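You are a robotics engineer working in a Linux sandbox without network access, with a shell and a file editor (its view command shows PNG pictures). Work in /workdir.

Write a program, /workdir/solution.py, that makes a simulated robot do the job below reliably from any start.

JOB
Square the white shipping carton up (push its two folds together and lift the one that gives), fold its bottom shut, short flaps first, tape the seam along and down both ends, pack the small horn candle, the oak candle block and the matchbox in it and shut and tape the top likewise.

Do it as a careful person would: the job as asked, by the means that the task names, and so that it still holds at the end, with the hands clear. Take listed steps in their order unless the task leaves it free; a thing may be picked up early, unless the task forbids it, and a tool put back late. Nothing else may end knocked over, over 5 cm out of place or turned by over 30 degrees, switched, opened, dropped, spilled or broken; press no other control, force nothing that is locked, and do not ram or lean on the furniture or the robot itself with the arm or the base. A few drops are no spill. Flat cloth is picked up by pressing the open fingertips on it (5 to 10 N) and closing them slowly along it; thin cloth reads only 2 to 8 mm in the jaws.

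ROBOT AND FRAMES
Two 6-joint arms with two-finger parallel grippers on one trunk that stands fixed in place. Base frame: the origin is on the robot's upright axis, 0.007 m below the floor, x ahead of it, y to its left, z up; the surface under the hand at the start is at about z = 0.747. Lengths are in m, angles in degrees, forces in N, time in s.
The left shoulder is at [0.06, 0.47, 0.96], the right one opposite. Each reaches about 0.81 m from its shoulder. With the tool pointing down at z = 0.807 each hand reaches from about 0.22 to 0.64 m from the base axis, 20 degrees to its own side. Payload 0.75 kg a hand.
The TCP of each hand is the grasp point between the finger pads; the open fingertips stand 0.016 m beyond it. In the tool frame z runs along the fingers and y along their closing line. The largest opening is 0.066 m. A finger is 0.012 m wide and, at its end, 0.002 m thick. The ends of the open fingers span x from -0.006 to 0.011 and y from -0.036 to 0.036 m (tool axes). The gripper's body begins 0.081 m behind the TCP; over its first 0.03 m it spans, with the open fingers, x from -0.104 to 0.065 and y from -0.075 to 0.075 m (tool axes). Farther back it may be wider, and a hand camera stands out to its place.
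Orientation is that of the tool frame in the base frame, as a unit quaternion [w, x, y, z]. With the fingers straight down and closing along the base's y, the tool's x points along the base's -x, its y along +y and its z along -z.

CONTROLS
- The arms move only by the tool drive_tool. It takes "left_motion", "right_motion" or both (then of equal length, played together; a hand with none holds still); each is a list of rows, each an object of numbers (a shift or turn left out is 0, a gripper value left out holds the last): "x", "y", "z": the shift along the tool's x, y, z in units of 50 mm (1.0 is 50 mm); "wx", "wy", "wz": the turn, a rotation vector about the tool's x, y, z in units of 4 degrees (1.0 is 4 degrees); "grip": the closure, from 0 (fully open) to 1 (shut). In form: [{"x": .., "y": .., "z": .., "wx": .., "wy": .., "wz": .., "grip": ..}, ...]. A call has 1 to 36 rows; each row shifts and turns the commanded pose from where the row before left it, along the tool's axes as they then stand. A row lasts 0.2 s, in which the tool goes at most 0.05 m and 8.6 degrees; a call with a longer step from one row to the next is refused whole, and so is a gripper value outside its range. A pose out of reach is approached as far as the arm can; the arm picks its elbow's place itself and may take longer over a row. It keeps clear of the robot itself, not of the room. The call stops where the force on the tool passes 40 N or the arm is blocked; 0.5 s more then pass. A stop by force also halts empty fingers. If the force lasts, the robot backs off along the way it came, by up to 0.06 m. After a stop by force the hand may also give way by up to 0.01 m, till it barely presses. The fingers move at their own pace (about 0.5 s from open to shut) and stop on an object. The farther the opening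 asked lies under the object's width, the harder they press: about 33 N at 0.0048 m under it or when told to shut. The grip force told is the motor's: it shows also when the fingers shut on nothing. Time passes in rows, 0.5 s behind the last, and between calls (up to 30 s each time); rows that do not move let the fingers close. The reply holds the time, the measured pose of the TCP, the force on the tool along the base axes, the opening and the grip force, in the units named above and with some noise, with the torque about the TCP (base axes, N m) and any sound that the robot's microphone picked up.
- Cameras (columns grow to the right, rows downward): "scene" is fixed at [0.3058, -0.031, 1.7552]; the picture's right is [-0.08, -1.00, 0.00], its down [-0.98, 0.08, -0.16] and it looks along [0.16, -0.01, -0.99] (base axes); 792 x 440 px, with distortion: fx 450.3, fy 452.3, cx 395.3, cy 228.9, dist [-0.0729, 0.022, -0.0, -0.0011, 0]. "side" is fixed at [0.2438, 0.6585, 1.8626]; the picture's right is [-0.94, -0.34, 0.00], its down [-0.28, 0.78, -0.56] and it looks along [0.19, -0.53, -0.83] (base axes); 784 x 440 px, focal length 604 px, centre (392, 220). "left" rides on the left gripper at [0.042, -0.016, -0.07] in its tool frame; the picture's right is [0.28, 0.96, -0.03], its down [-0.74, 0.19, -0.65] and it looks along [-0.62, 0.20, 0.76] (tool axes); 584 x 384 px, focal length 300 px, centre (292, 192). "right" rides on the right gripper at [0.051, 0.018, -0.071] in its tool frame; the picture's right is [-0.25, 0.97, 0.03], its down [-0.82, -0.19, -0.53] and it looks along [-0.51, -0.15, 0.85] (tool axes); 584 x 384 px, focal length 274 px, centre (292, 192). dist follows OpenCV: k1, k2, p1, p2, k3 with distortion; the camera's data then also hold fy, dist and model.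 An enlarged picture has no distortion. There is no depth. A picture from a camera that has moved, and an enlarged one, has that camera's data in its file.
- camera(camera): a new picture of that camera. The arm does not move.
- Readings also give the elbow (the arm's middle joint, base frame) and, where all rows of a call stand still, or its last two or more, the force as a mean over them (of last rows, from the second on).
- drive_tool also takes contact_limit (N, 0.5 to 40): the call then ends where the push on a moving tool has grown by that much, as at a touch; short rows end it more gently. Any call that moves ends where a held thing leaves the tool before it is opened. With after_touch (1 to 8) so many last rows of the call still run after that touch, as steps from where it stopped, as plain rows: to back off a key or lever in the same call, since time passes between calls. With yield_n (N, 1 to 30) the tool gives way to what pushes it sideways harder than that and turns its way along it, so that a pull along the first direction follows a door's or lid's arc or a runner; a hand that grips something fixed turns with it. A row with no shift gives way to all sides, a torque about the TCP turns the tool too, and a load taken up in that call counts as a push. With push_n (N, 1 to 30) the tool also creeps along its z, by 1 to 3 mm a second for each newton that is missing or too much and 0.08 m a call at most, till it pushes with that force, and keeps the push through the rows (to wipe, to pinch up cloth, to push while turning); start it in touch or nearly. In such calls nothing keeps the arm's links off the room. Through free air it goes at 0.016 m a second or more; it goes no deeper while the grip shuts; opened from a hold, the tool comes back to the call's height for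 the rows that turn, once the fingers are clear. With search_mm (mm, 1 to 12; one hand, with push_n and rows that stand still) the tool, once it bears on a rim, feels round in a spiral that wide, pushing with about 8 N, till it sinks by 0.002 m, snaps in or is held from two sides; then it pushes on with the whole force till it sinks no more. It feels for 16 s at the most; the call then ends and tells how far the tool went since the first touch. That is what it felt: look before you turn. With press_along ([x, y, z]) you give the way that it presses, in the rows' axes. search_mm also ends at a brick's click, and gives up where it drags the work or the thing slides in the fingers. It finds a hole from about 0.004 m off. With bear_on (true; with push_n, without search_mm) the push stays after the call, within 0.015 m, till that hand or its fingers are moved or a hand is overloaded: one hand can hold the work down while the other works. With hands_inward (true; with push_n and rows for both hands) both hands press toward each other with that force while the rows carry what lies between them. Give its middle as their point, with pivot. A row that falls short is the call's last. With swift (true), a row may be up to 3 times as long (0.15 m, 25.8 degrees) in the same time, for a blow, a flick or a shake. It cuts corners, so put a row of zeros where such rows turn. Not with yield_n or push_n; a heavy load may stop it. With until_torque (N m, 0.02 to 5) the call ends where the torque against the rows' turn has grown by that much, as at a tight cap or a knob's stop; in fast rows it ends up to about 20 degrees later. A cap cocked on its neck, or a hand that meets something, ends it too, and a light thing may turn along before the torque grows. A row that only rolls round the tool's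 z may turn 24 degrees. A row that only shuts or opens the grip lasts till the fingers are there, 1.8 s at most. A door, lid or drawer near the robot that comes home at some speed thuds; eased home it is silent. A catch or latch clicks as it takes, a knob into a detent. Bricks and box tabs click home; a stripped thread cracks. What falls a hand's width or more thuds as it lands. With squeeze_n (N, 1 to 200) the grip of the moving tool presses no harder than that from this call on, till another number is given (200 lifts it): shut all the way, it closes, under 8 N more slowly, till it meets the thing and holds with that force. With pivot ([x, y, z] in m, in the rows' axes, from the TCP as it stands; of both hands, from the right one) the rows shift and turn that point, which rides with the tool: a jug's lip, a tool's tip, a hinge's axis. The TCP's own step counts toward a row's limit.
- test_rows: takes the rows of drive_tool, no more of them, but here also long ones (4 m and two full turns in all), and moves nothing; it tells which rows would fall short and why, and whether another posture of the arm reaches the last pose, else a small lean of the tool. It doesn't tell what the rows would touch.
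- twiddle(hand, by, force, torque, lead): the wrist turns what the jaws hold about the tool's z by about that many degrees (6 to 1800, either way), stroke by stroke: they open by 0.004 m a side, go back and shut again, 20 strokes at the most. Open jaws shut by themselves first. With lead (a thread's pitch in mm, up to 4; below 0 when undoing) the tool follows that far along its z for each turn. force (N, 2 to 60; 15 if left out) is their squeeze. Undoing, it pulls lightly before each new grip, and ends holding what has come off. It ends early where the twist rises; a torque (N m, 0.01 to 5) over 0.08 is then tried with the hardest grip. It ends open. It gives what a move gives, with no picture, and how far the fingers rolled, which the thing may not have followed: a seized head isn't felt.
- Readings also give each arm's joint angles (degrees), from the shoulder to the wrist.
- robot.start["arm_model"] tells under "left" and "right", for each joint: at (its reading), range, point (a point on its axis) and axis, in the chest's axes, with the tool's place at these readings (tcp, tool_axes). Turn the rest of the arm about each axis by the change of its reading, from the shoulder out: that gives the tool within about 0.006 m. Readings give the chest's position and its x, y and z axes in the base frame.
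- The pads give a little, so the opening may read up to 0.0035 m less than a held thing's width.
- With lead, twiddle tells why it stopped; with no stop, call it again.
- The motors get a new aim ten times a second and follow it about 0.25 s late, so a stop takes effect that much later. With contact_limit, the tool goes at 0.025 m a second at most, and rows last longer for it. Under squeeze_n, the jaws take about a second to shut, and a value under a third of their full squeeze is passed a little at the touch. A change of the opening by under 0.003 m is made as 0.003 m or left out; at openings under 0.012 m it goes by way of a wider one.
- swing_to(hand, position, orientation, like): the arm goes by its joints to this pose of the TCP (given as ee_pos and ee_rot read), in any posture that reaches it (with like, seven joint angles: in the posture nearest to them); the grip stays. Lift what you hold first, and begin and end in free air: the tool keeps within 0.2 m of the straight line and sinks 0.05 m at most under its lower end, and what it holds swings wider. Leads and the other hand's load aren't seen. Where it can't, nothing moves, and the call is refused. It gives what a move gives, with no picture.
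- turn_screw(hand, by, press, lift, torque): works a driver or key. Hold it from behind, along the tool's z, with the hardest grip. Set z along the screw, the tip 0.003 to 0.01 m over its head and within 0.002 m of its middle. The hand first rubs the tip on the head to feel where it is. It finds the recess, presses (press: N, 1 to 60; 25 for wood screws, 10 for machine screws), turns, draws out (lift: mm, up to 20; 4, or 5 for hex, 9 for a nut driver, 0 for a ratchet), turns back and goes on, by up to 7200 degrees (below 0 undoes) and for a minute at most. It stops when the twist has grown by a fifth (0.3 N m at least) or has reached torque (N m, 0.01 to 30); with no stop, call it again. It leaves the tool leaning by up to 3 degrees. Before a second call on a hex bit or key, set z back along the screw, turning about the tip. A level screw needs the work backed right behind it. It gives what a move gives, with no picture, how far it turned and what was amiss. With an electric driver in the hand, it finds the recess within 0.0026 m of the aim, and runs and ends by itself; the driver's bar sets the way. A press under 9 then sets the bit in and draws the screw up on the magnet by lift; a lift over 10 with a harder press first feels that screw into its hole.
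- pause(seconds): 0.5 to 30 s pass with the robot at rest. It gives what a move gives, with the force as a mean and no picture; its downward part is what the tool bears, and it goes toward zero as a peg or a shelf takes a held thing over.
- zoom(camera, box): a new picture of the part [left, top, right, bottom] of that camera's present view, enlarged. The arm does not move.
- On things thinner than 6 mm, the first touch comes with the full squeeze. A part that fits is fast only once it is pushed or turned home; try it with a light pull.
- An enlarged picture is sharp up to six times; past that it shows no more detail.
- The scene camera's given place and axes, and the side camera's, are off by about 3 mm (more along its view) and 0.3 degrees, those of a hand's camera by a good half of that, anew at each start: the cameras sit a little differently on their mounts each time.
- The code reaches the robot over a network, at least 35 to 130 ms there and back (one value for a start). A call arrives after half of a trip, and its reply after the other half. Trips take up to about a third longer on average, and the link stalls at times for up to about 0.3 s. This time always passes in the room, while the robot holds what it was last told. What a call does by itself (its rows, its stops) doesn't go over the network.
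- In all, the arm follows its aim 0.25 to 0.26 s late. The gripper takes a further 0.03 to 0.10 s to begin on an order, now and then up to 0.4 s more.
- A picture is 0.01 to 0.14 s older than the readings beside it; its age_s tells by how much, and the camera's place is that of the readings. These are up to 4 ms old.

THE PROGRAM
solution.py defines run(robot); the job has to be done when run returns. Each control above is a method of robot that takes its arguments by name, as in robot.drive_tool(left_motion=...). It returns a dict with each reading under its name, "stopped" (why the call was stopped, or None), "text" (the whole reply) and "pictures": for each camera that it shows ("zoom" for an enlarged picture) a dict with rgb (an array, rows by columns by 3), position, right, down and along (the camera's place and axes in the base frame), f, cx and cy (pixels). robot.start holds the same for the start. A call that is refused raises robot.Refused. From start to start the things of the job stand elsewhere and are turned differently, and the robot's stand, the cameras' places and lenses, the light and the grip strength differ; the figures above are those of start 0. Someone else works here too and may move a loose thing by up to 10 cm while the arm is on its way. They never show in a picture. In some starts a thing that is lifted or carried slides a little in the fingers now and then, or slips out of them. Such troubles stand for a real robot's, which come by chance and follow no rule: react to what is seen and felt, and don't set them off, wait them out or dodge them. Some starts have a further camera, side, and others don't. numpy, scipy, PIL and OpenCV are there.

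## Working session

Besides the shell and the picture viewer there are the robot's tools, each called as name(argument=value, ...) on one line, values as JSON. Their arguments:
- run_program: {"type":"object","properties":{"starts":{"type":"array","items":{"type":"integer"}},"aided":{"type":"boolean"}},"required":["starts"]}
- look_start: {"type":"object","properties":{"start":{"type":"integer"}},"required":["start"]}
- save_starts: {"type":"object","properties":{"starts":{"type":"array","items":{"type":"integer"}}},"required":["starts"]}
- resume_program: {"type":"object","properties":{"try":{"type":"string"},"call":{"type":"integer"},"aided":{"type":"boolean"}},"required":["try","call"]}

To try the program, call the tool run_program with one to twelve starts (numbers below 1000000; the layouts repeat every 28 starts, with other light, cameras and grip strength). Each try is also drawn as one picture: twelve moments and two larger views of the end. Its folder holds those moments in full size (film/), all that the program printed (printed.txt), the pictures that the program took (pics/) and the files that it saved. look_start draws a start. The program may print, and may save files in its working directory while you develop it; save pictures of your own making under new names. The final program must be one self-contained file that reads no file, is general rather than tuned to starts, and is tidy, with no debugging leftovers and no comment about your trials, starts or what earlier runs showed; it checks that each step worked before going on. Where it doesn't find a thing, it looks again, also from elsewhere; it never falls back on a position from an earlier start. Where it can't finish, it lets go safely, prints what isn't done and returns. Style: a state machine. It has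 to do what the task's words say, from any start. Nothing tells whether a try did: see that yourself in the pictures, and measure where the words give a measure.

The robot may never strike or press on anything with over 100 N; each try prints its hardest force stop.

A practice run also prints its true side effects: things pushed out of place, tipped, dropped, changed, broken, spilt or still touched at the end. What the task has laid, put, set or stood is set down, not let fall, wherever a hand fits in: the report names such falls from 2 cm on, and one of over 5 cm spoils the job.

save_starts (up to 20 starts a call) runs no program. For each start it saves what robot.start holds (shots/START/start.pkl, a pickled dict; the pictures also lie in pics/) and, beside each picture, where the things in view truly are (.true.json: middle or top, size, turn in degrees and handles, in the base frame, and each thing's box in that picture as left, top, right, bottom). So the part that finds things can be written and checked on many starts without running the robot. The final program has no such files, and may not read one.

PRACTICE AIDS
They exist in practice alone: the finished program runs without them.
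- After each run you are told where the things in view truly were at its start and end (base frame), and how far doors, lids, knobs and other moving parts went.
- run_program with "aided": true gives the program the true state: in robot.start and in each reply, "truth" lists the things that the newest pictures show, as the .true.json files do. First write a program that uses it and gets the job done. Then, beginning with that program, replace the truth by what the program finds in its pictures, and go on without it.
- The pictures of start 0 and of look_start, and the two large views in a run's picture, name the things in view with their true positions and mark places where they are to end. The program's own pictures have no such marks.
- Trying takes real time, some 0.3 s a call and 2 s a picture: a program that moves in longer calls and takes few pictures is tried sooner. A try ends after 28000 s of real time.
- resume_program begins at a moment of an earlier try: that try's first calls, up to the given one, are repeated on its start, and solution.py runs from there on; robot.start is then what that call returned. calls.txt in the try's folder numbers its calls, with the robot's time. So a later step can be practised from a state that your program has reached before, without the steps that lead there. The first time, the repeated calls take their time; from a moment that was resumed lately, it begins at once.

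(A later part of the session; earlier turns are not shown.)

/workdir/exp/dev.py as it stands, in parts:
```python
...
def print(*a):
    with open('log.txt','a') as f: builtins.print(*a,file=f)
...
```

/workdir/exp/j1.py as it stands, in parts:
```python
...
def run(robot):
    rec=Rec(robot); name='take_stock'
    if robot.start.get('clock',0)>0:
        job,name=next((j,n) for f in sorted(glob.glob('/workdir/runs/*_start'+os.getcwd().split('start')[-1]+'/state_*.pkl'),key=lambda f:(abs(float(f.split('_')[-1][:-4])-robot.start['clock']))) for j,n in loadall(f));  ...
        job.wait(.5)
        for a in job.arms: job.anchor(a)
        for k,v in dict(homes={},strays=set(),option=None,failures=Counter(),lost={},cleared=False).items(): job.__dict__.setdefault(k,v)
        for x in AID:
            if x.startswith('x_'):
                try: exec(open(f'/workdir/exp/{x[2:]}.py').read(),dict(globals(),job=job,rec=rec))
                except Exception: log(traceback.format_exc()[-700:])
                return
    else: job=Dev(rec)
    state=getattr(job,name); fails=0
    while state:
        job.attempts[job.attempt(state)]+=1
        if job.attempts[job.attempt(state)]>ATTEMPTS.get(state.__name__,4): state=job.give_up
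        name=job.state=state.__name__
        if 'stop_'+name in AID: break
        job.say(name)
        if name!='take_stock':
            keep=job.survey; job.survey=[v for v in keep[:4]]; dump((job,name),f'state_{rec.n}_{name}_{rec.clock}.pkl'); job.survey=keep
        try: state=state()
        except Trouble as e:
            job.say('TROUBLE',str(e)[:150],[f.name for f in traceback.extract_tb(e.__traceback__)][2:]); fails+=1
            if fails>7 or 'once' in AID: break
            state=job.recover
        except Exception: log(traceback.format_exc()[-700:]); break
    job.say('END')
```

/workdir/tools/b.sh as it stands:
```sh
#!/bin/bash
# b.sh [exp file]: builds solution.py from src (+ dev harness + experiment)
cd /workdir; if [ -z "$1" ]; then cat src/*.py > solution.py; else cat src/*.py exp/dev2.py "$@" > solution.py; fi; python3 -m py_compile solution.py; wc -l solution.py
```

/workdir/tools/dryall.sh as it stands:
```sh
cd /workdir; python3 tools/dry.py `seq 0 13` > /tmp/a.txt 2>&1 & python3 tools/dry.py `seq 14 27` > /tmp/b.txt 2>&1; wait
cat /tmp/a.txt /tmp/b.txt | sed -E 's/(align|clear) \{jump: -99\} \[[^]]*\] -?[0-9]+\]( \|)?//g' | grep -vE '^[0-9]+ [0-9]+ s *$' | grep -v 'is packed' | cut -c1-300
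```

resume_program(try="080_start335", call=565, aided=true)

```text
start 335: the program ran to its end; ended at 854 s after 9 calls; force stops 0; side effects: none; picture: runs/081_start335/film.png
truly, at the start (base frame, m): white shipping carton middle [0.51, -0.206, 0.747], turned -104.0 degrees; small horn candle middle [0.335, -0.006, 0.759], turned 93.0 degrees; white shipping carton inside top [0.467, -0.196, 0.824], turned -104.0 degrees; oak candle block middle [0.512, -0.02, 0.764], turned 62.0 degrees; matchbox middle [0.618, -0.061, 0.756], turned 133.0 degrees; folded blue t-shirt middle [0.408, 0.186, 0.776], turned -96.0 degrees; folded blue t-shirt middle [0.419, 0.189, 0.755], turned -98.0 degrees; white shipping carton back wall middle [0.475, -0.352, 0.756], turned to 178.0 degrees (shut 90.0, open 0.0); white shipping carton back bottom flap middle [0.388, -0.331, 0.756], turned to 0.0 degrees (shut 90.0, open 0.0); white shipping carton back top flap middle [0.561, -0.373, 0.756], turned to 0.0 degrees (shut 90.0, open 0.0); white shipping carton front bottom flap middle [0.424, -0.185, 0.747], turned to -0.0 degrees (shut 90.0, open 0.0); white shipping carton left wall middle [0.518, -0.172, 0.753], turned to 2.0 degrees (shut 90.0, open 0.0); white shipping carton left bottom flap middle [0.436, -0.152, 0.753], turned to 0.0 degrees (shut 90.0, open 0.0); white shipping carton front top flap middle [0.596, -0.227, 0.747], turned to -0.0 degrees (shut 90.0, open 0.0); white shipping carton left top flap middle [0.601, -0.192, 0.753], turned to 0.0 degrees (shut 90.0, open 0.0); red tape gun middle [0.366, -0.597, 0.774], turned 32.0 degrees
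truly, at the end (base frame, m): white shipping carton middle [0.314, -0.181, 0.871], turned -43.0 degrees; small horn candle middle [0.456, 0.579, 0.759], turned 86.0 degrees; white shipping carton inside top [0.365, -0.124, 0.916], turned -43.0 degrees; oak candle block middle [0.435, 0.454, 0.764], turned 0.0 degrees; matchbox middle [0.553, 0.464, 0.756], turned -90.0 degrees; white shipping carton right bottom flap middle [0.423, -0.175, 0.918], turned to 90.0 degrees (shut 90.0, open 0.0); white shipping carton right wall middle [0.45, -0.202, 0.871], turned to 87.4 degrees (shut 90.0, open 0.0); white shipping carton front bottom flap middle [0.339, -0.153, 0.922], turned to 90.2 degrees (shut 90.0, open 0.0); red tape gun middle [0.365, -0.596, 0.774], turned 32.0 degrees; white shipping carton right top flap middle [0.45, -0.202, 0.786], turned to 0.1 degrees (shut 90.0, open 0.0); white shipping carton back bottom flap middle [0.396, -0.1, 0.922], turned to 90.3 degrees (shut 90.0, open 0.0); folded blue t-shirt middle [0.445, 0.201, 0.755], turned -97.0 degrees; white shipping carton front top flap middle [0.316, -0.178, 0.783], turned to 6.6 degrees (shut 90.0, open 0.0); folded blue t-shirt middle [0.442, 0.166, 0.776], turned -92.0 degrees; white shipping carton left bottom flap middle [0.312, -0.078, 0.918], turned to 90.0 degrees (shut 90.0, open 0.0); white shipping carton back wall middle [0.422, -0.072, 0.871], turned to 92.6 degrees (shut 90.0, open 0.0)
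truly, parts that move: white shipping carton back wall turns from 90 (shut) to 0 (open) degrees: 178 at the start, 45 to 178 on the way, 92.6 at the end; white shipping carton back bottom flap turns from 90 (shut) to 0 (open) degrees: 0 at the start, -7.2 to 90.3 on the way, 90.3 at the end; white shipping carton back top flap turns from 90 (shut) to 0 (open) degrees: 0 at the start, -18 to 2.4 on the way, -6 at the end; white shipping carton front bottom flap turns from 90 (shut) to 0 (open) degrees: -0 at the start, -1.6 to 90.3 on the way, 90.2 at the end; white shipping carton left wall turns from 90 (shut) to 0 (open) degrees: 2 at the start, 2 to 135 on the way, 87.4 at the end; white shipping carton left bottom flap turns from 90 (shut) to 0 (open) degrees: 0 at the start, -0.9 to 145.3 on the way, 90 at the end; white shipping carton front top flap turns from 90 (shut) to 0 (open) degrees: -0 at the start, -0 to 18.9 on the way, 6.6 at the end; white shipping carton left top flap turns from 90 (shut) to 0 (open) degrees: 0 at the start, -0.5 to 2 on the way, 0.8 at the end
Not done: packing the horn candle, packing the candle block, packing the matchbox, shutting and taping the top
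```

```bash
cd /workdir && cat runs/081*/log.txt | sed 's/th8[0-9] \[ *90 *9. *90 *90//' | tail -n +10 | cut -c1-180
```

```text
(no output)
```

```bash
cd /workdir && sed -i 's/^        job.wait(.5)$/        job.wait(.5); job.attempts=Counter()/' exp/j1.py && bash tools/b.sh exp/j1.py
```

```text
2645 solution.py
```

resume_program(try="080_start335", call=565, aided=true)

```text
start 335: the program ran to its end; ended at 936 s after 124 calls; force stops 0; side effects: none; picture: runs/082_start335/film.png
truly, at the start (base frame, m): white shipping carton middle [0.51, -0.206, 0.747], turned -104.0 degrees; small horn candle middle [0.335, -0.006, 0.759], turned 93.0 degrees; white shipping carton inside top [0.467, -0.196, 0.824], turned -104.0 degrees; oak candle block middle [0.512, -0.02, 0.764], turned 62.0 degrees; matchbox middle [0.618, -0.061, 0.756], turned 133.0 degrees; folded blue t-shirt middle [0.408, 0.186, 0.776], turned -96.0 degrees; folded blue t-shirt middle [0.419, 0.189, 0.755], turned -98.0 degrees; white shipping carton back wall middle [0.475, -0.352, 0.756], turned to 178.0 degrees (shut 90.0, open 0.0); white shipping carton back bottom flap middle [0.388, -0.331, 0.756], turned to 0.0 degrees (shut 90.0, open 0.0); white shipping carton back top flap middle [0.561, -0.373, 0.756], turned to 0.0 degrees (shut 90.0, open 0.0); white shipping carton front bottom flap middle [0.424, -0.185, 0.747], turned to -0.0 degrees (shut 90.0, open 0.0); white shipping carton left wall middle [0.518, -0.172, 0.753], turned to 2.0 degrees (shut 90.0, open 0.0); white shipping carton left bottom flap middle [0.436, -0.152, 0.753], turned to 0.0 degrees (shut 90.0, open 0.0); white shipping carton front top flap middle [0.596, -0.227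, 0.747], turned to -0.0 degrees (shut 90.0, open 0.0); white shipping carton left top flap middle [0.601, -0.192, 0.753], turned to 0.0 degrees (shut 90.0, open 0.0); red tape gun middle [0.366, -0.597, 0.774], turned 32.0 degrees
truly, at the end (base frame, m): white shipping carton middle [0.437, 0.033, 0.798], turned -12.0 degrees; white shipping carton inside top [0.421, -0.042, 0.753], turned -12.0 degrees; oak candle block middle [0.435, 0.454, 0.764], turned 0.0 degrees; matchbox middle [0.553, 0.464, 0.756], turned -90.0 degrees; white shipping carton front top flap middle [0.436, 0.028, 0.886], turned to 7.3 degrees (shut 90.0, open 0.0); white shipping carton back top flap middle [0.41, -0.121, 0.886], turned to -3.7 degrees (shut 90.0, open 0.0); white shipping carton left top flap middle [0.314, -0.019, 0.883], turned to -1.4 degrees (shut 90.0, open 0.0); white shipping carton back wall middle [0.411, -0.118, 0.798], turned to 92.6 degrees (shut 90.0, open 0.0); white shipping carton right top flap middle [0.533, -0.067, 0.883], turned to 0.2 degrees (shut 90.0, open 0.0); white shipping carton left wall middle [0.315, -0.019, 0.798], turned to 87.4 degrees (shut 90.0, open 0.0); folded blue t-shirt middle [0.441, 0.168, 0.776], turned -93.0 degrees; white shipping carton left bottom flap middle [0.352, -0.025, 0.751], turned to 89.9 degrees (shut 90.0, open 0.0); white shipping carton front bottom flap middle [0.429, -0.004, 0.747], turned to 90.1 degrees (shut 90.0, open 0.0); folded blue t-shirt middle [0.445, 0.201, 0.755], turned -97.0 degrees; white shipping carton back bottom flap middle [0.419, -0.081, 0.747], turned to 90.2 degrees (shut 90.0, open 0.0); white shipping carton right wall middle [0.533, -0.067, 0.798], turned to 87.4 degrees (shut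 90.0, open 0.0)
truly, parts that move: white shipping carton back wall turns from 90 (shut) to 0 (open) degrees: 178 at the start, 92.5 to 178 on the way, 92.6 at the end; white shipping carton back bottom flap turns from 90 (shut) to 0 (open) degrees: 0 at the start, 0 to 90.3 on the way, 90.2 at the end; white shipping carton back top flap turns from 90 (shut) to 0 (open) degrees: 0 at the start, -17.5 to 0 on the way, -3.7 at the end; white shipping carton front bottom flap turns from 90 (shut) to 0 (open) degrees: -0 at the start, -0 to 90.2 on the way, 90.1 at the end; white shipping carton left wall turns from 90 (shut) to 0 (open) degrees: 2 at the start, 2 to 87.5 on the way, 87.4 at the end; white shipping carton left bottom flap turns from 90 (shut) to 0 (open) degrees: 0 at the start, 0 to 90 on the way, 89.9 at the end; white shipping carton front top flap turns from 90 (shut) to 0 (open) degrees: -0 at the start, -0 to 9.5 on the way, 7.3 at the end; white shipping carton left top flap turns from 90 (shut) to 0 (open) degrees: 0 at the start, -1.4 to 2.3 on the way, -1.4 at the end
```

```bash
cd /workdir && cat runs/082*/log.txt | sed 's/th8[0-9] \[ *90 *9. *90 *90//' | tail -n +10 | cut -c1-180
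```

```text
36 t867   film [ 367 -128  871] y-42   7  0 -6  1] [-0. -0.  1.] [([226, -20, 981], 0.0205), ([267, -202, 1110], 0.0657)]
40 t870   film [ 367 -128  871] y-42   7  1 -6  1] [-0.  0.  1.] [([318, 19, 833], 0.0205), ([267, -202, 1110], 0.0657)]
43 t872   film [ 367 -128  871] y-42   7  1 -6  1] [-0.  0.  1.] [([319, 18, 834], 0.0205), ([407, -87, 985], 0.0597)]
51 t876   film [ 367 -128  871] y-42   7  0 -6  1] [-0. -0.  1.] [([323, 12, 774], 0.0205), ([408, -86, 942], 0.0597)]
54 t877   film [ 367 -128  871] y-42   7  0 -6  1] [-0. -0.  1.] [([324, 11, 774], 0.0205), ([404, -86, 938], 0.0597)]
57 t878   film [ 367 -128  871] y-42   7  0 -6  1] [-0. -0.  1.] [([325, 11, 773], 0.0205), ([406, -86, 939], 0.0597)]
60 t882   film [ 350 -148  868] y-43    7   0 -18   2] [-0. -0.  1.] [([350, -15, 759], 0.0201), ([387, -108, 922], 0.0591)]
63 t883   film [ 349 -146  868] y-44    7   0 -17   2] [-0. -0.  1.] [([349, -17, 759], 0.0079), ([388, -107, 922], 0.0594)]
66 t886   film [ 378 -126  887] y-38    7   0 -17   2] [0.12 0.17 0.98] [([353, -17, 760], 0.0033), ([373, -122, 1011], 0.0597)]
69 t888   film [ 379 -126  887] y-38    7   0 -17   2] [0.12 0.17 0.98] [([353, -17, 760], 0.0033), ([402, -400, 1003], 0.0597)]
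72 t890   film [ 382 -125  937] y-38    7   0 -17   2] [0.13 0.17 0.98] [([354, -17, 810], 0.0033), ([401, -400, 1002], 0.0597)]
75 t891   film [ 382 -125  936] y-38    7   0 -17   2] [0.13 0.17 0.98] [([354, -17, 810], 0.0033), ([401, -400, 1002], 0.0597)]
79 t900   film [415 -49 859] y-16   10   0 -17   2] [-0.55 -0.12 -0.83] [([387, -106, 1018], 0.003), ([401, -400, 1002], 0.0597)]
82 t906   film [434 -40 804] y-15    7   0 -10   2] [-0.06  0.01 -1.  ] [([334, -101, 915], 0.004), ([401, -400, 1002], 0.0597)]
85 t907   film [434 -40 804] y-15    7   0 -10   2] [-0.06  0.01 -1.  ] [([334, -101, 915], 0.004), ([401, -400, 1002], 0.0597)]
88 t910   film [434 -40 803] y-15    7   0 -10   2] [-0.06  0.01 -1.  ] [([333, -101, 915], 0.004), ([465, -129, 970], 0.0498)]
91 t911   film [434 -40 803] y-15    7   0 -10   2] [-0.06  0.01 -1.  ] [([333, -101, 914], 0.004), ([474, -131, 931], 0.0498)]
94 t913   film [434 -40 803] y-15    7   0 -10   2] [-0.06  0.01 -1.  ] [([333, -101, 914], 0.004), ([485, -134, 882], 0.0498)]
97 t914   film [436 -43 802] y-14   7  0 -9  2] [-0.02 -0.04 -1.  ] [([333, -100, 913], 0.003), ([485, -134, 881], 0.0033)]
100 t916   film [438 -41 801] y-15   7  0 -9  2] [-0.01 -0.05 -1.  ] [([332, -100, 911], 0.0139), ([484, -132, 881], 0.0033)]
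103 t918   film [425 -44 811] y-12   7  0 -2 -1] [-0.12  0.01 -0.99] [([299, -89, 988], 0.0142), ([485, -135, 880], 0.0023)]
106 t920   film [423 -44 797] y-12   7  0 -4 -1] [ 0.  0. -1.] [([299, -89, 988], 0.0142), ([484, -135, 879], 0.0304)]
109 t921   film [423 -44 797] y-12   7  0 -4 -1] [ 0.  0. -1.] [([299, -89, 988], 0.0142), ([474, -130, 937], 0.0304)]
112 t924   film [423 -44 797] y-12   7  0 -4 -1] [ 0.  0. -1.] [([299, -89, 988], 0.0142), ([330, -115, 1037], 0.066)]
115 t929   film [423 -44 797] y-12   7  0 -4 -1] [ 0.  0. -1.] [([350, -69, 984], 0.066), ([330, -115, 1036], 0.066)]
119 t935   film [423 -44 797] y-12   7  0 -4 -1] [ 0.  0. -1.] [([372, 84, 1030], 0.066), ([330, -115, 1036], 0.066)]
124 t936  see [423 -44 797] y-12   7  0 -4 -1] 0.74/178 d[0 0 0] r[0 0 0] c0 f[-1  0  0  1]
124 t936 END
```

```bash
cd /workdir && cat runs/082*/log.txt | sed 's/th8[0-9] \[ *90 *9. *90 *90//' | head -9 | cut -c1-160; bash tools/b.sh; bash tools/dryall.sh
```

```text
3 t845 turn_over
6 t847   film [ 367 -128  871] y-42   7  0 -6  1] [-0. -0.  1.] [([201, -52, 1007], 0.0201), ([276, -191, 1111], 0.0657)]
10 t850   film [ 367 -128  871] y-42   7  0 -6  1] [-0.  0.  1.] [([319, 11, 832], 0.0201), ([276, -191, 1111], 0.0657)]
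13 t852   film [ 367 -128  871] y-42   7  0 -6  1] [-0.  0.  1.] [([320, 10, 831], 0.0201), ([412, -90, 987], 0.0597)]
21 t856   film [ 367 -128  871] y-42   3  0 -6  1] [-0. -0.  1.] [([320, 10, 831], 0.0201), ([268, -202, 1110], 0.0657)]
24 t859   film [ 367 -128  871] y-42   3  0 -6  1] [-0. -0.  1.] [([222, -95, 1000], 0.066), ([267, -202, 1110], 0.0657)]
28 t863   film [ 367 -128  871] y-42   3  0 -6  1] [-0. -0.  1.] [([239, 14, 1055], 0.066), ([267, -202, 1110], 0.0657)]
33 t864  see [ 367 -128  871] y-42   7  0 -6  1] 0.62/231 d[1 0 0] r[0 0 0] c-0 f[-1  0  0  0]
33 t864  glance moved d[-6  6  0] r[ 0  0 -1] c-0 f[0 0 0 0] d[1 0 0] r[0 0 0] c-0 f[-1  0  0  0]
2464 solution.py
```

```bash
cd /workdir && mkdir -p exp/bak083 && cp src/*.py solution.py exp/bak083/ && md5sum solution.py && tail -15 solution.py
```

```text
31a0ea98e06bd032a6f3f9a9b531b9fe  solution.py
        print('Not done:', ', '.join(step for step, done in steps if not done) or 'tidying up')


def run(robot):
    job = Job(robot)
    state = job.take_stock
    while state:
        job.attempts[job.attempt(state)] += 1
        if job.tries(state) > ATTEMPTS.get(state.__name__, USUAL_ATTEMPTS):
            state = job.give_up
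        try:
            state = state()
        except (Trouble, robot.Refused, ValueError) as trouble:
            print('%s: %s' % (state.__name__, trouble))
            state = job.recover
```

run_program(starts=[391,340,341,348,351,339,336])

```text
start 391: the program ran to its end; ended at 1285 s after 757 calls; force stops 0; side effects: none; picture: runs/083_start391/film.png
truly, at the start (base frame, m): white shipping carton middle [0.51, -0.206, 0.747], turned -104.0 degrees; small horn candle middle [0.335, -0.006, 0.759], turned 93.0 degrees; white shipping carton inside top [0.467, -0.196, 0.824], turned -104.0 degrees; oak candle block middle [0.512, -0.02, 0.764], turned 62.0 degrees; matchbox middle [0.618, -0.061, 0.756], turned 133.0 degrees; white shipping carton back bottom flap middle [0.388, -0.331, 0.756], turned to 0.0 degrees (shut 90.0, open 0.0); folded blue t-shirt middle [0.408, 0.186, 0.776], turned -96.0 degrees; white shipping carton right bottom flap middle [0.384, -0.366, 0.75], turned to -0.0 degrees (shut 90.0, open 0.0); white shipping carton back wall middle [0.475, -0.352, 0.756], turned to 178.0 degrees (shut 90.0, open 0.0); folded blue t-shirt middle [0.419, 0.189, 0.755], turned -98.0 degrees; white shipping carton left bottom flap middle [0.436, -0.152, 0.753], turned to 0.0 degrees (shut 90.0, open 0.0); white shipping carton front bottom flap middle [0.424, -0.185, 0.747], turned to -0.0 degrees (shut 90.0, open 0.0); white shipping carton back top flap middle [0.561, -0.373, 0.756], turned to 0.0 degrees (shut 90.0, open 0.0); white shipping carton left wall middle [0.518, -0.172, 0.753], turned to 2.0 degrees (shut 90.0, open 0.0); red tape gun middle [0.366, -0.597, 0.774], turned 32.0 degrees; white shipping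 carton front top flap middle [0.596, -0.227, 0.747], turned to -0.0 degrees (shut 90.0, open 0.0)
truly, at the end (base frame, m): white shipping carton middle [0.454, -0.028, 0.798], turned -40.0 degrees; white shipping carton inside top [0.404, -0.086, 0.753], turned -40.0 degrees; oak candle block middle [0.415, -0.054, 0.77], turned -129.0 degrees; matchbox middle [0.472, -0.093, 0.763], turned 143.0 degrees; red tape gun middle [0.374, -0.595, 0.774], turned 30.0 degrees; white shipping carton right top flap middle [0.462, -0.137, 0.844], turned to 90.3 degrees (shut 90.0, open 0.0); folded blue t-shirt middle [0.408, 0.186, 0.776], turned -96.0 degrees; white shipping carton back top flap middle [0.384, -0.12, 0.848], turned to 90.3 degrees (shut 90.0, open 0.0); folded blue t-shirt middle [0.419, 0.189, 0.755], turned -98.0 degrees; white shipping carton back wall middle [0.36, -0.149, 0.798], turned to 92.6 degrees (shut 90.0, open 0.0); white shipping carton right wall middle [0.492, -0.161, 0.798], turned to 87.4 degrees (shut 90.0, open 0.0); white shipping carton front top flap middle [0.429, -0.057, 0.848], turned to 90.3 degrees (shut 90.0, open 0.0); white shipping carton back bottom flap middle [0.384, -0.12, 0.747], turned to 90.0 degrees (shut 90.0, open 0.0); white shipping carton left top flap middle [0.352, -0.039, 0.844], turned to 90.3 degrees (shut 90.0, open 0.0); white shipping carton front bottom flap middle [0.429, -0.057, 0.747], turned to 90.0 degrees (shut 90.0, open 0.0); blue t-shirt middle [0.684, 0.157, 0.776], its own corners (two of the hem, then the upper outer ends) [[0.762, 0.139, 0.747], [0.688, 0.141, 0.747], [0.645, 0.248, 0.746], [0.727, 0.061, 0.746]], the middle of its top edge [0.601, 0.177, 0.75], 22% lying open
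truly, parts that move: white shipping carton back bottom flap turns from 90 (shut) to 0 (open) degrees: 0 at the start, -7.2 to 90.3 on the way, 90 at the end; white shipping carton right bottom flap turns from 90 (shut) to 0 (open) degrees: -0 at the start, -0.2 to 148.8 on the way, 89.7 at the end; white shipping carton back wall turns from 90 (shut) to 0 (open) degrees: 178 at the start, 45 to 178 on the way, 92.6 at the end; white shipping carton left bottom flap turns from 90 (shut) to 0 (open) degrees: 0 at the start, -0.8 to 147.8 on the way, 89.7 at the end; white shipping carton front bottom flap turns from 90 (shut) to 0 (open) degrees: -0 at the start, -0.9 to 90.3 on the way, 90 at the end; white shipping carton back top flap turns from 90 (shut) to 0 (open) degrees: 0 at the start, -42.3 to 90.3 on the way, 90.3 at the end; white shipping carton left wall turns from 90 (shut) to 0 (open) degrees: 2 at the start, 2 to 135 on the way, 87.4 at the end; white shipping carton front top flap turns from 90 (shut) to 0 (open) degrees: -0 at the start, -42.2 to 90.4 on the way, 90.3 at the end
The carton is packed, shut and taped.

start 340: the program ran to its end; ended at 1331 s after 760 calls; force stops 0; side effects: none; picture: runs/083_start340/film.png
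truly, at the start (base frame, m): white shipping carton middle [0.362, -0.171, 0.747], turned -96.0 degrees; small horn candle middle [0.371, 0.019, 0.759], turned 79.0 degrees; white shipping carton inside top [0.318, -0.166, 0.823], turned -96.0 degrees; oak candle block middle [0.515, 0.002, 0.763], turned 52.0 degrees; matchbox middle [0.603, -0.111, 0.755], turned -165.0 degrees; white shipping carton left wall middle [0.366, -0.136, 0.753], turned to 2.0 degrees (shut 90.0, open 0.0); white shipping carton left bottom flap middle [0.281, -0.127, 0.753], turned to 0.0 degrees (shut 90.0, open 0.0); folded blue t-shirt middle [0.427, 0.202, 0.776], turned -92.0 degrees; white shipping carton left top flap middle [0.45, -0.144, 0.753], turned to 0.0 degrees (shut 90.0, open 0.0); white shipping carton back top flap middle [0.435, -0.329, 0.756], turned to 0.0 degrees (shut 90.0, open 0.0); folded blue t-shirt middle [0.438, 0.205, 0.755], turned -94.0 degrees; white shipping carton front bottom flap middle [0.274, -0.161, 0.747], turned to 0.0 degrees (shut 90.0, open 0.0); white shipping carton back wall middle [0.347, -0.32, 0.756], turned to 178.0 degrees (shut 90.0, open 0.0); white shipping carton front top flap middle [0.451, -0.18, 0.747], turned to 0.0 degrees (shut 90.0, open 0.0); white shipping carton back bottom flap middle [0.259, -0.311, 0.756], turned to 0.0 degrees (shut 90.0, open 0.0); red tape gun middle [0.424, -0.555, 0.774], turned -23.0 degrees
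truly, at the end (base frame, m): white shipping carton middle [0.455, -0.022, 0.797], turned -41.0 degrees; small horn candle middle [0.372, -0.076, 0.764], turned 45.0 degrees; white shipping carton inside top [0.405, -0.08, 0.753], turned -41.0 degrees; oak candle block middle [0.423, -0.049, 0.768], turned -131.0 degrees; matchbox middle [0.476, -0.093, 0.763], turned 139.0 degrees; red tape gun middle [0.424, -0.566, 0.774], turned -35.0 degrees; folded blue t-shirt middle [0.427, 0.202, 0.776], turned -92.0 degrees; folded blue t-shirt middle [0.438, 0.205, 0.755], turned -94.0 degrees; white shipping carton back top flap middle [0.385, -0.114, 0.848], turned to 90.3 degrees (shut 90.0, open 0.0); white shipping carton right wall middle [0.492, -0.155, 0.797], turned to 87.4 degrees (shut 90.0, open 0.0); white shipping carton back wall middle [0.36, -0.143, 0.797], turned to 92.6 degrees (shut 90.0, open 0.0); white shipping carton front top flap middle [0.43, -0.051, 0.848], turned to 90.3 degrees (shut 90.0, open 0.0); white shipping carton back bottom flap middle [0.385, -0.114, 0.747], turned to 90.0 degrees (shut 90.0, open 0.0); white shipping carton left top flap middle [0.353, -0.033, 0.844], turned to 90.2 degrees (shut 90.0, open 0.0); white shipping carton front bottom flap middle [0.43, -0.051, 0.747], turned to 90.0 degrees (shut 90.0, open 0.0); blue t-shirt middle [0.704, 0.178, 0.777], its own corners (two of the hem, then the upper outer ends) [[0.783, 0.178, 0.746], [0.71, 0.173, 0.746], [0.66, 0.279, 0.746], [0.754, 0.098, 0.746]], the middle of its top edge [0.621, 0.204, 0.75], 20% lying open
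truly, parts that move: white shipping carton left wall turns from 90 (shut) to 0 (open) degrees: 2 at the start, 2 to 135 on the way, 87.4 at the end; white shipping carton left bottom flap turns from 90 (shut) to 0 (open) degrees: 0 at the start, -3.5 to 148.8 on the way, 89.7 at the end; white shipping carton left top flap turns from 90 (shut) to 0 (open) degrees: 0 at the start, -42.6 to 147.1 on the way, 90.2 at the end; white shipping carton back top flap turns from 90 (shut) to 0 (open) degrees: 0 at the start, -42.3 to 90.3 on the way, 90.3 at the end; white shipping carton front bottom flap turns from 90 (shut) to 0 (open) degrees: 0 at the start, -3.6 to 90.3 on the way, 90 at the end; white shipping carton back wall turns from 90 (shut) to 0 (open) degrees: 178 at the start, 45 to 178 on the way, 92.6 at the end; white shipping carton front top flap turns from 90 (shut) to 0 (open) degrees: 0 at the start, -40.3 to 90.3 on the way, 90.3 at the end; white shipping carton back bottom flap turns from 90 (shut) to 0 (open) degrees: 0 at the start, -7.4 to 90.3 on the way, 90 at the end
The carton is packed, shut and taped.

start 341: the program ran to its end; ended at 1279 s after 766 calls; force stops 0; side effects: none; picture: runs/083_start341/film.png
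truly, at the start (base frame, m): white shipping carton middle [0.432, -0.222, 0.74], turned -107.0 degrees; small horn candle middle [0.349, 0.006, 0.752], turned 110.0 degrees; white shipping carton inside top [0.389, -0.209, 0.817], turned -107.0 degrees; oak candle block middle [0.508, -0.013, 0.757], turned 51.0 degrees; matchbox middle [0.592, -0.078, 0.75], turned 90.0 degrees; white shipping carton back wall middle [0.387, -0.365, 0.749], turned to 178.0 degrees (shut 90.0, open 0.0); white shipping carton back bottom flap middle [0.302, -0.338, 0.749], turned to 0.0 degrees (shut 90.0, open 0.0); white shipping carton back top flap middle [0.471, -0.392, 0.749], turned to 0.0 degrees (shut 90.0, open 0.0); white shipping carton right bottom flap middle [0.295, -0.373, 0.743], turned to -0.0 degrees (shut 90.0, open 0.0); red tape gun middle [0.42, -0.58, 0.767], turned -36.0 degrees; white shipping carton front bottom flap middle [0.347, -0.195, 0.74], turned to 0.0 degrees (shut 90.0, open 0.0); white shipping carton front top flap middle [0.517, -0.249, 0.74], turned to 0.0 degrees (shut 90.0, open 0.0); white shipping carton left wall middle [0.442, -0.189, 0.746], turned to 2.0 degrees (shut 90.0, open 0.0); white shipping carton left bottom flap middle [0.361, -0.163, 0.746], turned to 0.0 degrees (shut 90.0, open 0.0); white shipping carton left top flap middle [0.523, -0.214, 0.746], turned to 0.0 degrees (shut 90.0, open 0.0); carton leaflet middle [0.726, -0.339, 0.871], turned -98.0 degrees
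truly, at the end (base frame, m): white shipping carton middle [0.453, -0.03, 0.791], turned -40.0 degrees; small horn candle middle [0.373, -0.09, 0.757], turned 49.0 degrees; oak candle block middle [0.417, -0.058, 0.763], turned -128.0 degrees; matchbox middle [0.474, -0.102, 0.757], turned -41.0 degrees; red tape gun middle [0.418, -0.585, 0.767], turned -41.0 degrees; folded blue t-shirt middle [0.424, 0.188, 0.769], turned -95.0 degrees; white shipping carton right top flap middle [0.461, -0.138, 0.837], turned to 90.3 degrees (shut 90.0, open 0.0); white shipping carton back top flap middle [0.382, -0.121, 0.841], turned to 90.3 degrees (shut 90.0, open 0.0); folded blue t-shirt middle [0.434, 0.191, 0.748], turned -97.0 degrees; white shipping carton back wall middle [0.357, -0.15, 0.791], turned to 91.6 degrees (shut 90.0, open 0.0); white shipping carton right wall middle [0.491, -0.162, 0.791], turned to 88.4 degrees (shut 90.0, open 0.0); carton leaflet middle [0.726, -0.339, 0.871], turned -98.0 degrees; white shipping carton front top flap middle [0.429, -0.059, 0.841], turned to 90.3 degrees (shut 90.0, open 0.0); white shipping carton back bottom flap middle [0.382, -0.121, 0.74], turned to 90.0 degrees (shut 90.0, open 0.0); white shipping carton left top flap middle [0.35, -0.042, 0.837], turned to 90.4 degrees (shut 90.0, open 0.0); white shipping carton front bottom flap middle [0.429, -0.059, 0.74], turned to 90.0 degrees (shut 90.0, open 0.0)
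truly, parts that move: white shipping carton back wall turns from 90 (shut) to 0 (open) degrees: 178 at the start, 45 to 178 on the way, 91.6 at the end; white shipping carton back bottom flap turns from 90 (shut) to 0 (open) degrees: 0 at the start, -7.5 to 90.3 on the way, 90 at the end; white shipping carton back top flap turns from 90 (shut) to 0 (open) degrees: 0 at the start, -39.4 to 90.3 on the way, 90.3 at the end; white shipping carton right bottom flap turns from 90 (shut) to 0 (open) degrees: -0 at the start, -0.4 to 142.8 on the way, 89.7 at the end; white shipping carton front bottom flap turns from 90 (shut) to 0 (open) degrees: 0 at the start, -2.9 to 90.3 on the way, 90 at the end; white shipping carton front top flap turns from 90 (shut) to 0 (open) degrees: 0 at the start, -39.2 to 90.3 on the way, 90.3 at the end; white shipping carton left wall turns from 90 (shut) to 0 (open) degrees: 2 at the start, 2 to 135 on the way, 88.4 at the end; white shipping carton left bottom flap turns from 90 (shut) to 0 (open) degrees: 0 at the start, -1.3 to 142.1 on the way, 89.7 at the end
turn_over: the flap is not in the jaws
The carton is packed, shut and taped.

start 348: the program ran to its end; ended at 1313 s after 760 calls; force stops 0; side effects: none; picture: runs/083_start348/film.png
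truly, at the start (base frame, m): white shipping carton middle [0.34, -0.157, 0.737], turned -99.0 degrees; small horn candle middle [0.397, 0.062, 0.748], turned 84.0 degrees; white shipping carton inside top [0.296, -0.15, 0.813], turned -99.0 degrees; oak candle block middle [0.538, -0.135, 0.752], turned 125.0 degrees; matchbox middle [0.559, 0.068, 0.746], turned -149.0 degrees; white shipping carton back wall middle [0.316, -0.305, 0.746], turned to 178.0 degrees (shut 90.0, open 0.0); white shipping carton back top flap middle [0.404, -0.319, 0.746], turned to 0.0 degrees (shut 90.0, open 0.0); white shipping carton back bottom flap middle [0.228, -0.291, 0.746], turned to 0.0 degrees (shut 90.0, open 0.0); white shipping carton left wall middle [0.346, -0.122, 0.743], turned to 2.0 degrees (shut 90.0, open 0.0); white shipping carton left bottom flap middle [0.262, -0.109, 0.743], turned to 0.0 degrees (shut 90.0, open 0.0); white shipping carton front top flap middle [0.428, -0.171, 0.737], turned to 0.0 degrees (shut 90.0, open 0.0); white shipping carton left top flap middle [0.43, -0.136, 0.743], turned to 0.0 degrees (shut 90.0, open 0.0); white shipping carton front bottom flap middle [0.252, -0.143, 0.737], turned to 0.0 degrees (shut 90.0, open 0.0); folded blue t-shirt middle [0.382, 0.256, 0.766], turned -90.0 degrees; red tape gun middle [0.415, -0.524, 0.764], turned 44.0 degrees; folded blue t-shirt middle [0.392, 0.26, 0.745], turned -93.0 degrees
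truly, at the end (base frame, m): white shipping carton middle [0.446, -0.026, 0.787], turned -40.0 degrees; small horn candle middle [0.365, -0.083, 0.753], turned 41.0 degrees; white shipping carton inside top [0.397, -0.084, 0.743], turned -40.0 degrees; oak candle block middle [0.41, -0.052, 0.757], turned 50.0 degrees; matchbox middle [0.467, -0.095, 0.753], turned 141.0 degrees; red tape gun middle [0.42, -0.519, 0.764], turned 42.0 degrees; folded blue t-shirt middle [0.382, 0.256, 0.766], turned -90.0 degrees; folded blue t-shirt middle [0.392, 0.26, 0.745], turned -93.0 degrees; white shipping carton right top flap middle [0.454, -0.135, 0.834], turned to 90.3 degrees (shut 90.0, open 0.0); white shipping carton back top flap middle [0.376, -0.117, 0.838], turned to 90.3 degrees (shut 90.0, open 0.0); white shipping carton back wall middle [0.351, -0.146, 0.787], turned to 92.1 degrees (shut 90.0, open 0.0); white shipping carton right wall middle [0.484, -0.159, 0.787], turned to 87.9 degrees (shut 90.0, open 0.0); white shipping carton front top flap middle [0.422, -0.055, 0.838], turned to 90.3 degrees (shut 90.0, open 0.0); white shipping carton back bottom flap middle [0.376, -0.117, 0.737], turned to 90.0 degrees (shut 90.0, open 0.0); blue t-shirt middle [0.659, 0.24, 0.766], its own corners (two of the hem, then the upper outer ends) [[0.738, 0.244, 0.736], [0.666, 0.237, 0.736], [0.612, 0.34, 0.736], [0.712, 0.163, 0.736]], the middle of its top edge [0.576, 0.265, 0.74], 20% lying open; white shipping carton left top flap middle [0.343, -0.038, 0.834], turned to 90.0 degrees (shut 90.0, open 0.0)
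truly, parts that move: white shipping carton back wall turns from 90 (shut) to 0 (open) degrees: 178 at the start, 45 to 178 on the way, 92.1 at the end; white shipping carton back top flap turns from 90 (shut) to 0 (open) degrees: 0 at the start, -39.2 to 90.3 on the way, 90.3 at the end; white shipping carton back bottom flap turns from 90 (shut) to 0 (open) degrees: 0 at the start, -7.8 to 90.3 on the way, 90 at the end; white shipping carton left wall turns from 90 (shut) to 0 (open) degrees: 2 at the start, 2 to 135 on the way, 87.9 at the end; white shipping carton left bottom flap turns from 90 (shut) to 0 (open) degrees: 0 at the start, -1 to 149.2 on the way, 89.7 at the end; white shipping carton front top flap turns from 90 (shut) to 0 (open) degrees: 0 at the start, -43 to 90.3 on the way, 90.3 at the end; white shipping carton left top flap turns from 90 (shut) to 0 (open) degrees: 0 at the start, -43.8 to 142.6 on the way, 90 at the end; white shipping carton front bottom flap turns from 90 (shut) to 0 (open) degrees: 0 at the start, -1.4 to 90.3 on the way, 90 at the end
The carton is packed, shut and taped.

start 351: the program ran to its end; ended at 1288 s after 735 calls; force stops 0; side effects: none; picture: runs/083_start351/film.png
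truly, at the start (base frame, m): white shipping carton middle [0.378, -0.145, 0.737], turned -72.0 degrees; small horn candle middle [0.292, 0.064, 0.749], turned 108.0 degrees; white shipping carton inside top [0.335, -0.158, 0.814], turned -72.0 degrees; oak candle block middle [0.48, 0.049, 0.754], turned 35.0 degrees; matchbox middle [0.583, -0.096, 0.747], turned 109.0 degrees; white shipping carton back bottom flap middle [0.338, -0.315, 0.746], turned to 0.0 degrees (shut 90.0, open 0.0); white shipping carton back wall middle [0.423, -0.288, 0.746], turned to 178.0 degrees (shut 90.0, open 0.0); folded blue t-shirt middle [0.376, 0.255, 0.767], turned -90.0 degrees; white shipping carton front bottom flap middle [0.293, -0.172, 0.737], turned to 0.0 degrees (shut 90.0, open 0.0); white shipping carton left bottom flap middle [0.286, -0.137, 0.744], turned to 0.0 degrees (shut 90.0, open 0.0); white shipping carton left wall middle [0.367, -0.111, 0.744], turned to 2.0 degrees (shut 90.0, open 0.0); white shipping carton left top flap middle [0.448, -0.086, 0.744], turned to 0.0 degrees (shut 90.0, open 0.0); folded blue t-shirt middle [0.386, 0.258, 0.746], turned -92.0 degrees; white shipping carton back top flap middle [0.508, -0.261, 0.746], turned to 0.0 degrees (shut 90.0, open 0.0); white shipping carton front top flap middle [0.462, -0.118, 0.737], turned to 0.0 degrees (shut 90.0, open 0.0); red tape gun middle [0.487, -0.541, 0.765], turned 44.0 degrees
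truly, at the end (base frame, m): white shipping carton middle [0.45, -0.024, 0.788], turned -41.0 degrees; small horn candle middle [0.368, -0.084, 0.754], turned 52.0 degrees; white shipping carton inside top [0.4, -0.082, 0.743], turned -41.0 degrees; oak candle block middle [0.414, -0.05, 0.76], turned -40.0 degrees; matchbox middle [0.473, -0.096, 0.754], turned -41.0 degrees; folded blue t-shirt middle [0.376, 0.255, 0.767], turned -90.0 degrees; red tape gun middle [0.488, -0.54, 0.765], turned 39.0 degrees; folded blue t-shirt middle [0.386, 0.258, 0.746], turned -92.0 degrees; white shipping carton right top flap middle [0.457, -0.133, 0.835], turned to 90.3 degrees (shut 90.0, open 0.0); white shipping carton back top flap middle [0.38, -0.115, 0.838], turned to 90.3 degrees (shut 90.0, open 0.0); white shipping carton right wall middle [0.487, -0.157, 0.788], turned to 87.4 degrees (shut 90.0, open 0.0); white shipping carton back wall middle [0.355, -0.144, 0.788], turned to 92.6 degrees (shut 90.0, open 0.0); blue t-shirt middle [0.653, 0.24, 0.767], its own corners (two of the hem, then the upper outer ends) [[0.732, 0.243, 0.737], [0.66, 0.236, 0.737], [0.606, 0.339, 0.737], [0.706, 0.162, 0.737]], the middle of its top edge [0.57, 0.264, 0.741], 20% lying open; white shipping carton front top flap middle [0.425, -0.053, 0.838], turned to 90.3 degrees (shut 90.0, open 0.0); white shipping carton back bottom flap middle [0.38, -0.115, 0.737], turned to 90.0 degrees (shut 90.0, open 0.0); white shipping carton left top flap middle [0.347, -0.035, 0.834], turned to 90.7 degrees (shut 90.0, open 0.0)
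truly, parts that move: white shipping carton back bottom flap turns from 90 (shut) to 0 (open) degrees: 0 at the start, -7.3 to 90.3 on the way, 90 at the end; white shipping carton back wall turns from 90 (shut) to 0 (open) degrees: 178 at the start, 45 to 178 on the way, 92.6 at the end; white shipping carton front bottom flap turns from 90 (shut) to 0 (open) degrees: 0 at the start, 0 to 90.3 on the way, 90 at the end; white shipping carton left bottom flap turns from 90 (shut) to 0 (open) degrees: 0 at the start, -0.4 to 148.9 on the way, 89.7 at the end; white shipping carton left wall turns from 90 (shut) to 0 (open) degrees: 2 at the start, 2 to 135 on the way, 87.4 at the end; white shipping carton left top flap turns from 90 (shut) to 0 (open) degrees: 0 at the start, -42.2 to 149.2 on the way, 90.7 at the end; white shipping carton back top flap turns from 90 (shut) to 0 (open) degrees: 0 at the start, -39.4 to 90.3 on the way, 90.3 at the end; white shipping carton front top flap turns from 90 (shut) to 0 (open) degrees: 0 at the start, -38.5 to 90.3 on the way, 90.3 at the end
The carton is packed, shut and taped.

start 339: the program ran to its end; ended at 1407 s after 814 calls; force stops 0; side effects: none; picture: runs/083_start339/film.png
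truly, at the start (base frame, m): white shipping carton middle [0.401, -0.091, 0.747], turned -67.0 degrees; small horn candle middle [0.372, 0.076, 0.759], turned 115.0 degrees; white shipping carton inside top [0.36, -0.109, 0.824], turned -67.0 degrees; oak candle block middle [0.522, 0.054, 0.764], turned -68.0 degrees; matchbox middle [0.597, -0.052, 0.757], turned 46.0 degrees; white shipping carton left wall middle [0.388, -0.059, 0.754], turned to 2.0 degrees (shut 90.0, open 0.0); folded blue t-shirt middle [0.405, 0.274, 0.777], turned -85.0 degrees; white shipping carton left top flap middle [0.466, -0.026, 0.754], turned to 0.0 degrees (shut 90.0, open 0.0); white shipping carton left bottom flap middle [0.309, -0.092, 0.754], turned to 0.0 degrees (shut 90.0, open 0.0); folded blue t-shirt middle [0.414, 0.279, 0.756], turned -88.0 degrees; white shipping carton front bottom flap middle [0.319, -0.126, 0.747], turned to 0.0 degrees (shut 90.0, open 0.0); white shipping carton front top flap middle [0.483, -0.057, 0.747], turned to 0.0 degrees (shut 90.0, open 0.0); white shipping carton back bottom flap middle [0.377, -0.264, 0.757], turned to 0.0 degrees (shut 90.0, open 0.0); white shipping carton back wall middle [0.459, -0.23, 0.757], turned to 178.0 degrees (shut 90.0, open 0.0); white shipping carton back top flap middle [0.541, -0.196, 0.757], turned to 0.0 degrees (shut 90.0, open 0.0); blue t-shirt middle [0.682, 0.283, 0.777], its own corners (two of the hem, then the upper outer ends) [[0.76, 0.293, 0.747], [0.689, 0.28, 0.747], [0.626, 0.378, 0.747], [0.741, 0.21, 0.747]], the middle of its top edge [0.597, 0.3, 0.751], 20% lying open
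truly, at the end (base frame, m): white shipping carton middle [0.445, -0.026, 0.798], turned -40.0 degrees; small horn candle middle [0.364, -0.085, 0.764], turned 43.0 degrees; white shipping carton inside top [0.396, -0.084, 0.753], turned -40.0 degrees; oak candle block middle [0.406, -0.05, 0.769], turned -127.0 degrees; matchbox middle [0.466, -0.092, 0.764], turned -40.0 degrees; folded blue t-shirt middle [0.405, 0.274, 0.777], turned -85.0 degrees; folded blue t-shirt middle [0.414, 0.279, 0.756], turned -88.0 degrees; white shipping carton right top flap middle [0.454, -0.135, 0.845], turned to 90.2 degrees (shut 90.0, open 0.0); red tape gun middle [0.557, -0.519, 0.775], turned -29.0 degrees; white shipping carton back top flap middle [0.376, -0.118, 0.849], turned to 90.3 degrees (shut 90.0, open 0.0); white shipping carton right wall middle [0.484, -0.159, 0.798], turned to 87.4 degrees (shut 90.0, open 0.0); white shipping carton back wall middle [0.351, -0.147, 0.798], turned to 92.6 degrees (shut 90.0, open 0.0); blue t-shirt middle [0.682, 0.283, 0.777], its own corners (two of the hem, then the upper outer ends) [[0.76, 0.293, 0.747], [0.689, 0.28, 0.747], [0.626, 0.378, 0.747], [0.741, 0.21, 0.747]], the middle of its top edge [0.597, 0.3, 0.751], 20% lying open; white shipping carton front top flap middle [0.421, -0.055, 0.849], turned to 90.3 degrees (shut 90.0, open 0.0); white shipping carton back bottom flap middle [0.376, -0.118, 0.747], turned to 90.0 degrees (shut 90.0, open 0.0); white shipping carton left top flap middle [0.343, -0.038, 0.844], turned to 90.6 degrees (shut 90.0, open 0.0)
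truly, parts that move: white shipping carton left wall turns from 90 (shut) to 0 (open) degrees: 2 at the start, 2 to 135 on the way, 87.4 at the end; white shipping carton left top flap turns from 90 (shut) to 0 (open) degrees: 0 at the start, -43.2 to 149 on the way, 90.6 at the end; white shipping carton left bottom flap turns from 90 (shut) to 0 (open) degrees: 0 at the start, -3.4 to 148.8 on the way, 89.7 at the end; white shipping carton front bottom flap turns from 90 (shut) to 0 (open) degrees: 0 at the start, -2.6 to 90.3 on the way, 90 at the end; white shipping carton front top flap turns from 90 (shut) to 0 (open) degrees: 0 at the start, -41.5 to 90.4 on the way, 90.3 at the end; white shipping carton back bottom flap turns from 90 (shut) to 0 (open) degrees: 0 at the start, -6.9 to 90.3 on the way, 90 at the end; white shipping carton back wall turns from 90 (shut) to 0 (open) degrees: 178 at the start, 45 to 178 on the way, 92.6 at the end; white shipping carton back top flap turns from 90 (shut) to 0 (open) degrees: 0 at the start, -42.4 to 90.3 on the way, 90.3 at the end
open_up: stopped in row 9 (right hand): the arm was blocked (hand on something outside); the commanded pose is now the measured one
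open_up: stopped in row 9 (right hand): the arm was blocked (hand on something outside); the commanded pose is now the measured one
The carton is packed, shut and taped.

start 336: the program ran to its end; ended at 1193 s after 711 calls; force stops 0; side effects: none; picture: runs/083_start336/film.png
truly, at the start (base frame, m): white shipping carton middle [0.456, -0.063, 0.749], turned -90.0 degrees; small horn candle middle [0.386, 0.151, 0.762], turned 123.0 degrees; white shipping carton inside top [0.412, -0.062, 0.826], turned -90.0 degrees; oak candle block middle [0.53, 0.178, 0.765], turned -73.0 degrees; matchbox middle [0.622, 0.188, 0.758], turned 39.0 degrees; white shipping carton back bottom flap middle [0.367, -0.212, 0.758], turned to 0.0 degrees (shut 90.0, open 0.0); white shipping carton front bottom flap middle [0.367, -0.062, 0.749], turned to 0.0 degrees (shut 90.0, open 0.0); white shipping carton left bottom flap middle [0.371, -0.027, 0.755], turned to 0.0 degrees (shut 90.0, open 0.0); white shipping carton back wall middle [0.456, -0.212, 0.758], turned to 178.0 degrees (shut 90.0, open 0.0); white shipping carton left wall middle [0.456, -0.027, 0.755], turned to 2.0 degrees (shut 90.0, open 0.0); folded blue t-shirt middle [0.419, 0.345, 0.778], turned -82.0 degrees; white shipping carton back top flap middle [0.545, -0.213, 0.758], turned to 0.0 degrees (shut 90.0, open 0.0); white shipping carton front top flap middle [0.545, -0.063, 0.749], turned to 0.0 degrees (shut 90.0, open 0.0); white shipping carton left top flap middle [0.541, -0.028, 0.755], turned to 0.0 degrees (shut 90.0, open 0.0); folded blue t-shirt middle [0.428, 0.35, 0.757], turned -85.0 degrees; red tape gun middle [0.541, -0.415, 0.776], turned -37.0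 degrees
truly, at the end (base frame, m): white shipping carton middle [0.455, -0.021, 0.8], turned -40.0 degrees; small horn candle middle [0.371, -0.082, 0.774], turned 53.0 degrees; white shipping carton inside top [0.405, -0.079, 0.755], turned -40.0 degrees; oak candle block middle [0.416, -0.045, 0.771], turned -128.0 degrees; matchbox middle [0.475, -0.09, 0.765], turned -40.0 degrees; folded blue t-shirt middle [0.419, 0.345, 0.778], turned -82.0 degrees; folded blue t-shirt middle [0.428, 0.35, 0.757], turned -85.0 degrees; red tape gun middle [0.545, -0.42, 0.776], turned -38.0 degrees; white shipping carton right top flap middle [0.463, -0.13, 0.846], turned to 90.2 degrees (shut 90.0, open 0.0); white shipping carton back top flap middle [0.385, -0.113, 0.85], turned to 90.3 degrees (shut 90.0, open 0.0); white shipping carton right wall middle [0.493, -0.154, 0.8], turned to 87.4 degrees (shut 90.0, open 0.0); white shipping carton back wall middle [0.361, -0.142, 0.8], turned to 92.6 degrees (shut 90.0, open 0.0); blue t-shirt middle [0.695, 0.368, 0.779], its own corners (two of the hem, then the upper outer ends) [[0.773, 0.382, 0.749], [0.703, 0.365, 0.749], [0.635, 0.46, 0.748], [0.759, 0.298, 0.748]], the middle of its top edge [0.609, 0.38, 0.752], 20% lying open; white shipping carton front top flap middle [0.43, -0.05, 0.85], turned to 90.3 degrees (shut 90.0, open 0.0); white shipping carton back bottom flap middle [0.385, -0.113, 0.749], turned to 90.0 degrees (shut 90.0, open 0.0); white shipping carton left top flap middle [0.353, -0.033, 0.846], turned to 90.3 degrees (shut 90.0, open 0.0)
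truly, parts that move: white shipping carton back bottom flap turns from 90 (shut) to 0 (open) degrees: 0 at the start, -7.5 to 90.3 on the way, 90 at the end; white shipping carton front bottom flap turns from 90 (shut) to 0 (open) degrees: 0 at the start, -0.4 to 90.3 on the way, 90 at the end; white shipping carton left bottom flap turns from 90 (shut) to 0 (open) degrees: 0 at the start, 0 to 148.7 on the way, 89.7 at the end; white shipping carton back wall turns from 90 (shut) to 0 (open) degrees: 178 at the start, 45 to 178 on the way, 92.6 at the end; white shipping carton left wall turns from 90 (shut) to 0 (open) degrees: 2 at the start, 2 to 135 on the way, 87.4 at the end; white shipping carton back top flap turns from 90 (shut) to 0 (open) degrees: 0 at the start, -42.2 to 90.3 on the way, 90.3 at the end; white shipping carton front top flap turns from 90 (shut) to 0 (open) degrees: 0 at the start, -41.4 to 90.3 on the way, 90.3 at the end; white shipping carton left top flap turns from 90 (shut) to 0 (open) degrees: 0 at the start, -43.7 to 148.6 on the way, 90.3 at the end
clear: stopped in row 6 (left hand): the held thing left the tool; the commanded pose is now the measured one
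The carton is packed, shut and taped.
```

```bash
cd /workdir; python3 tools/tapes2.py 083; python3 -c "
from PIL import Image
im=Image.open('/workdir/v/a.jpg'); print(im.size)"
```

```text
(1530, 1190)
```

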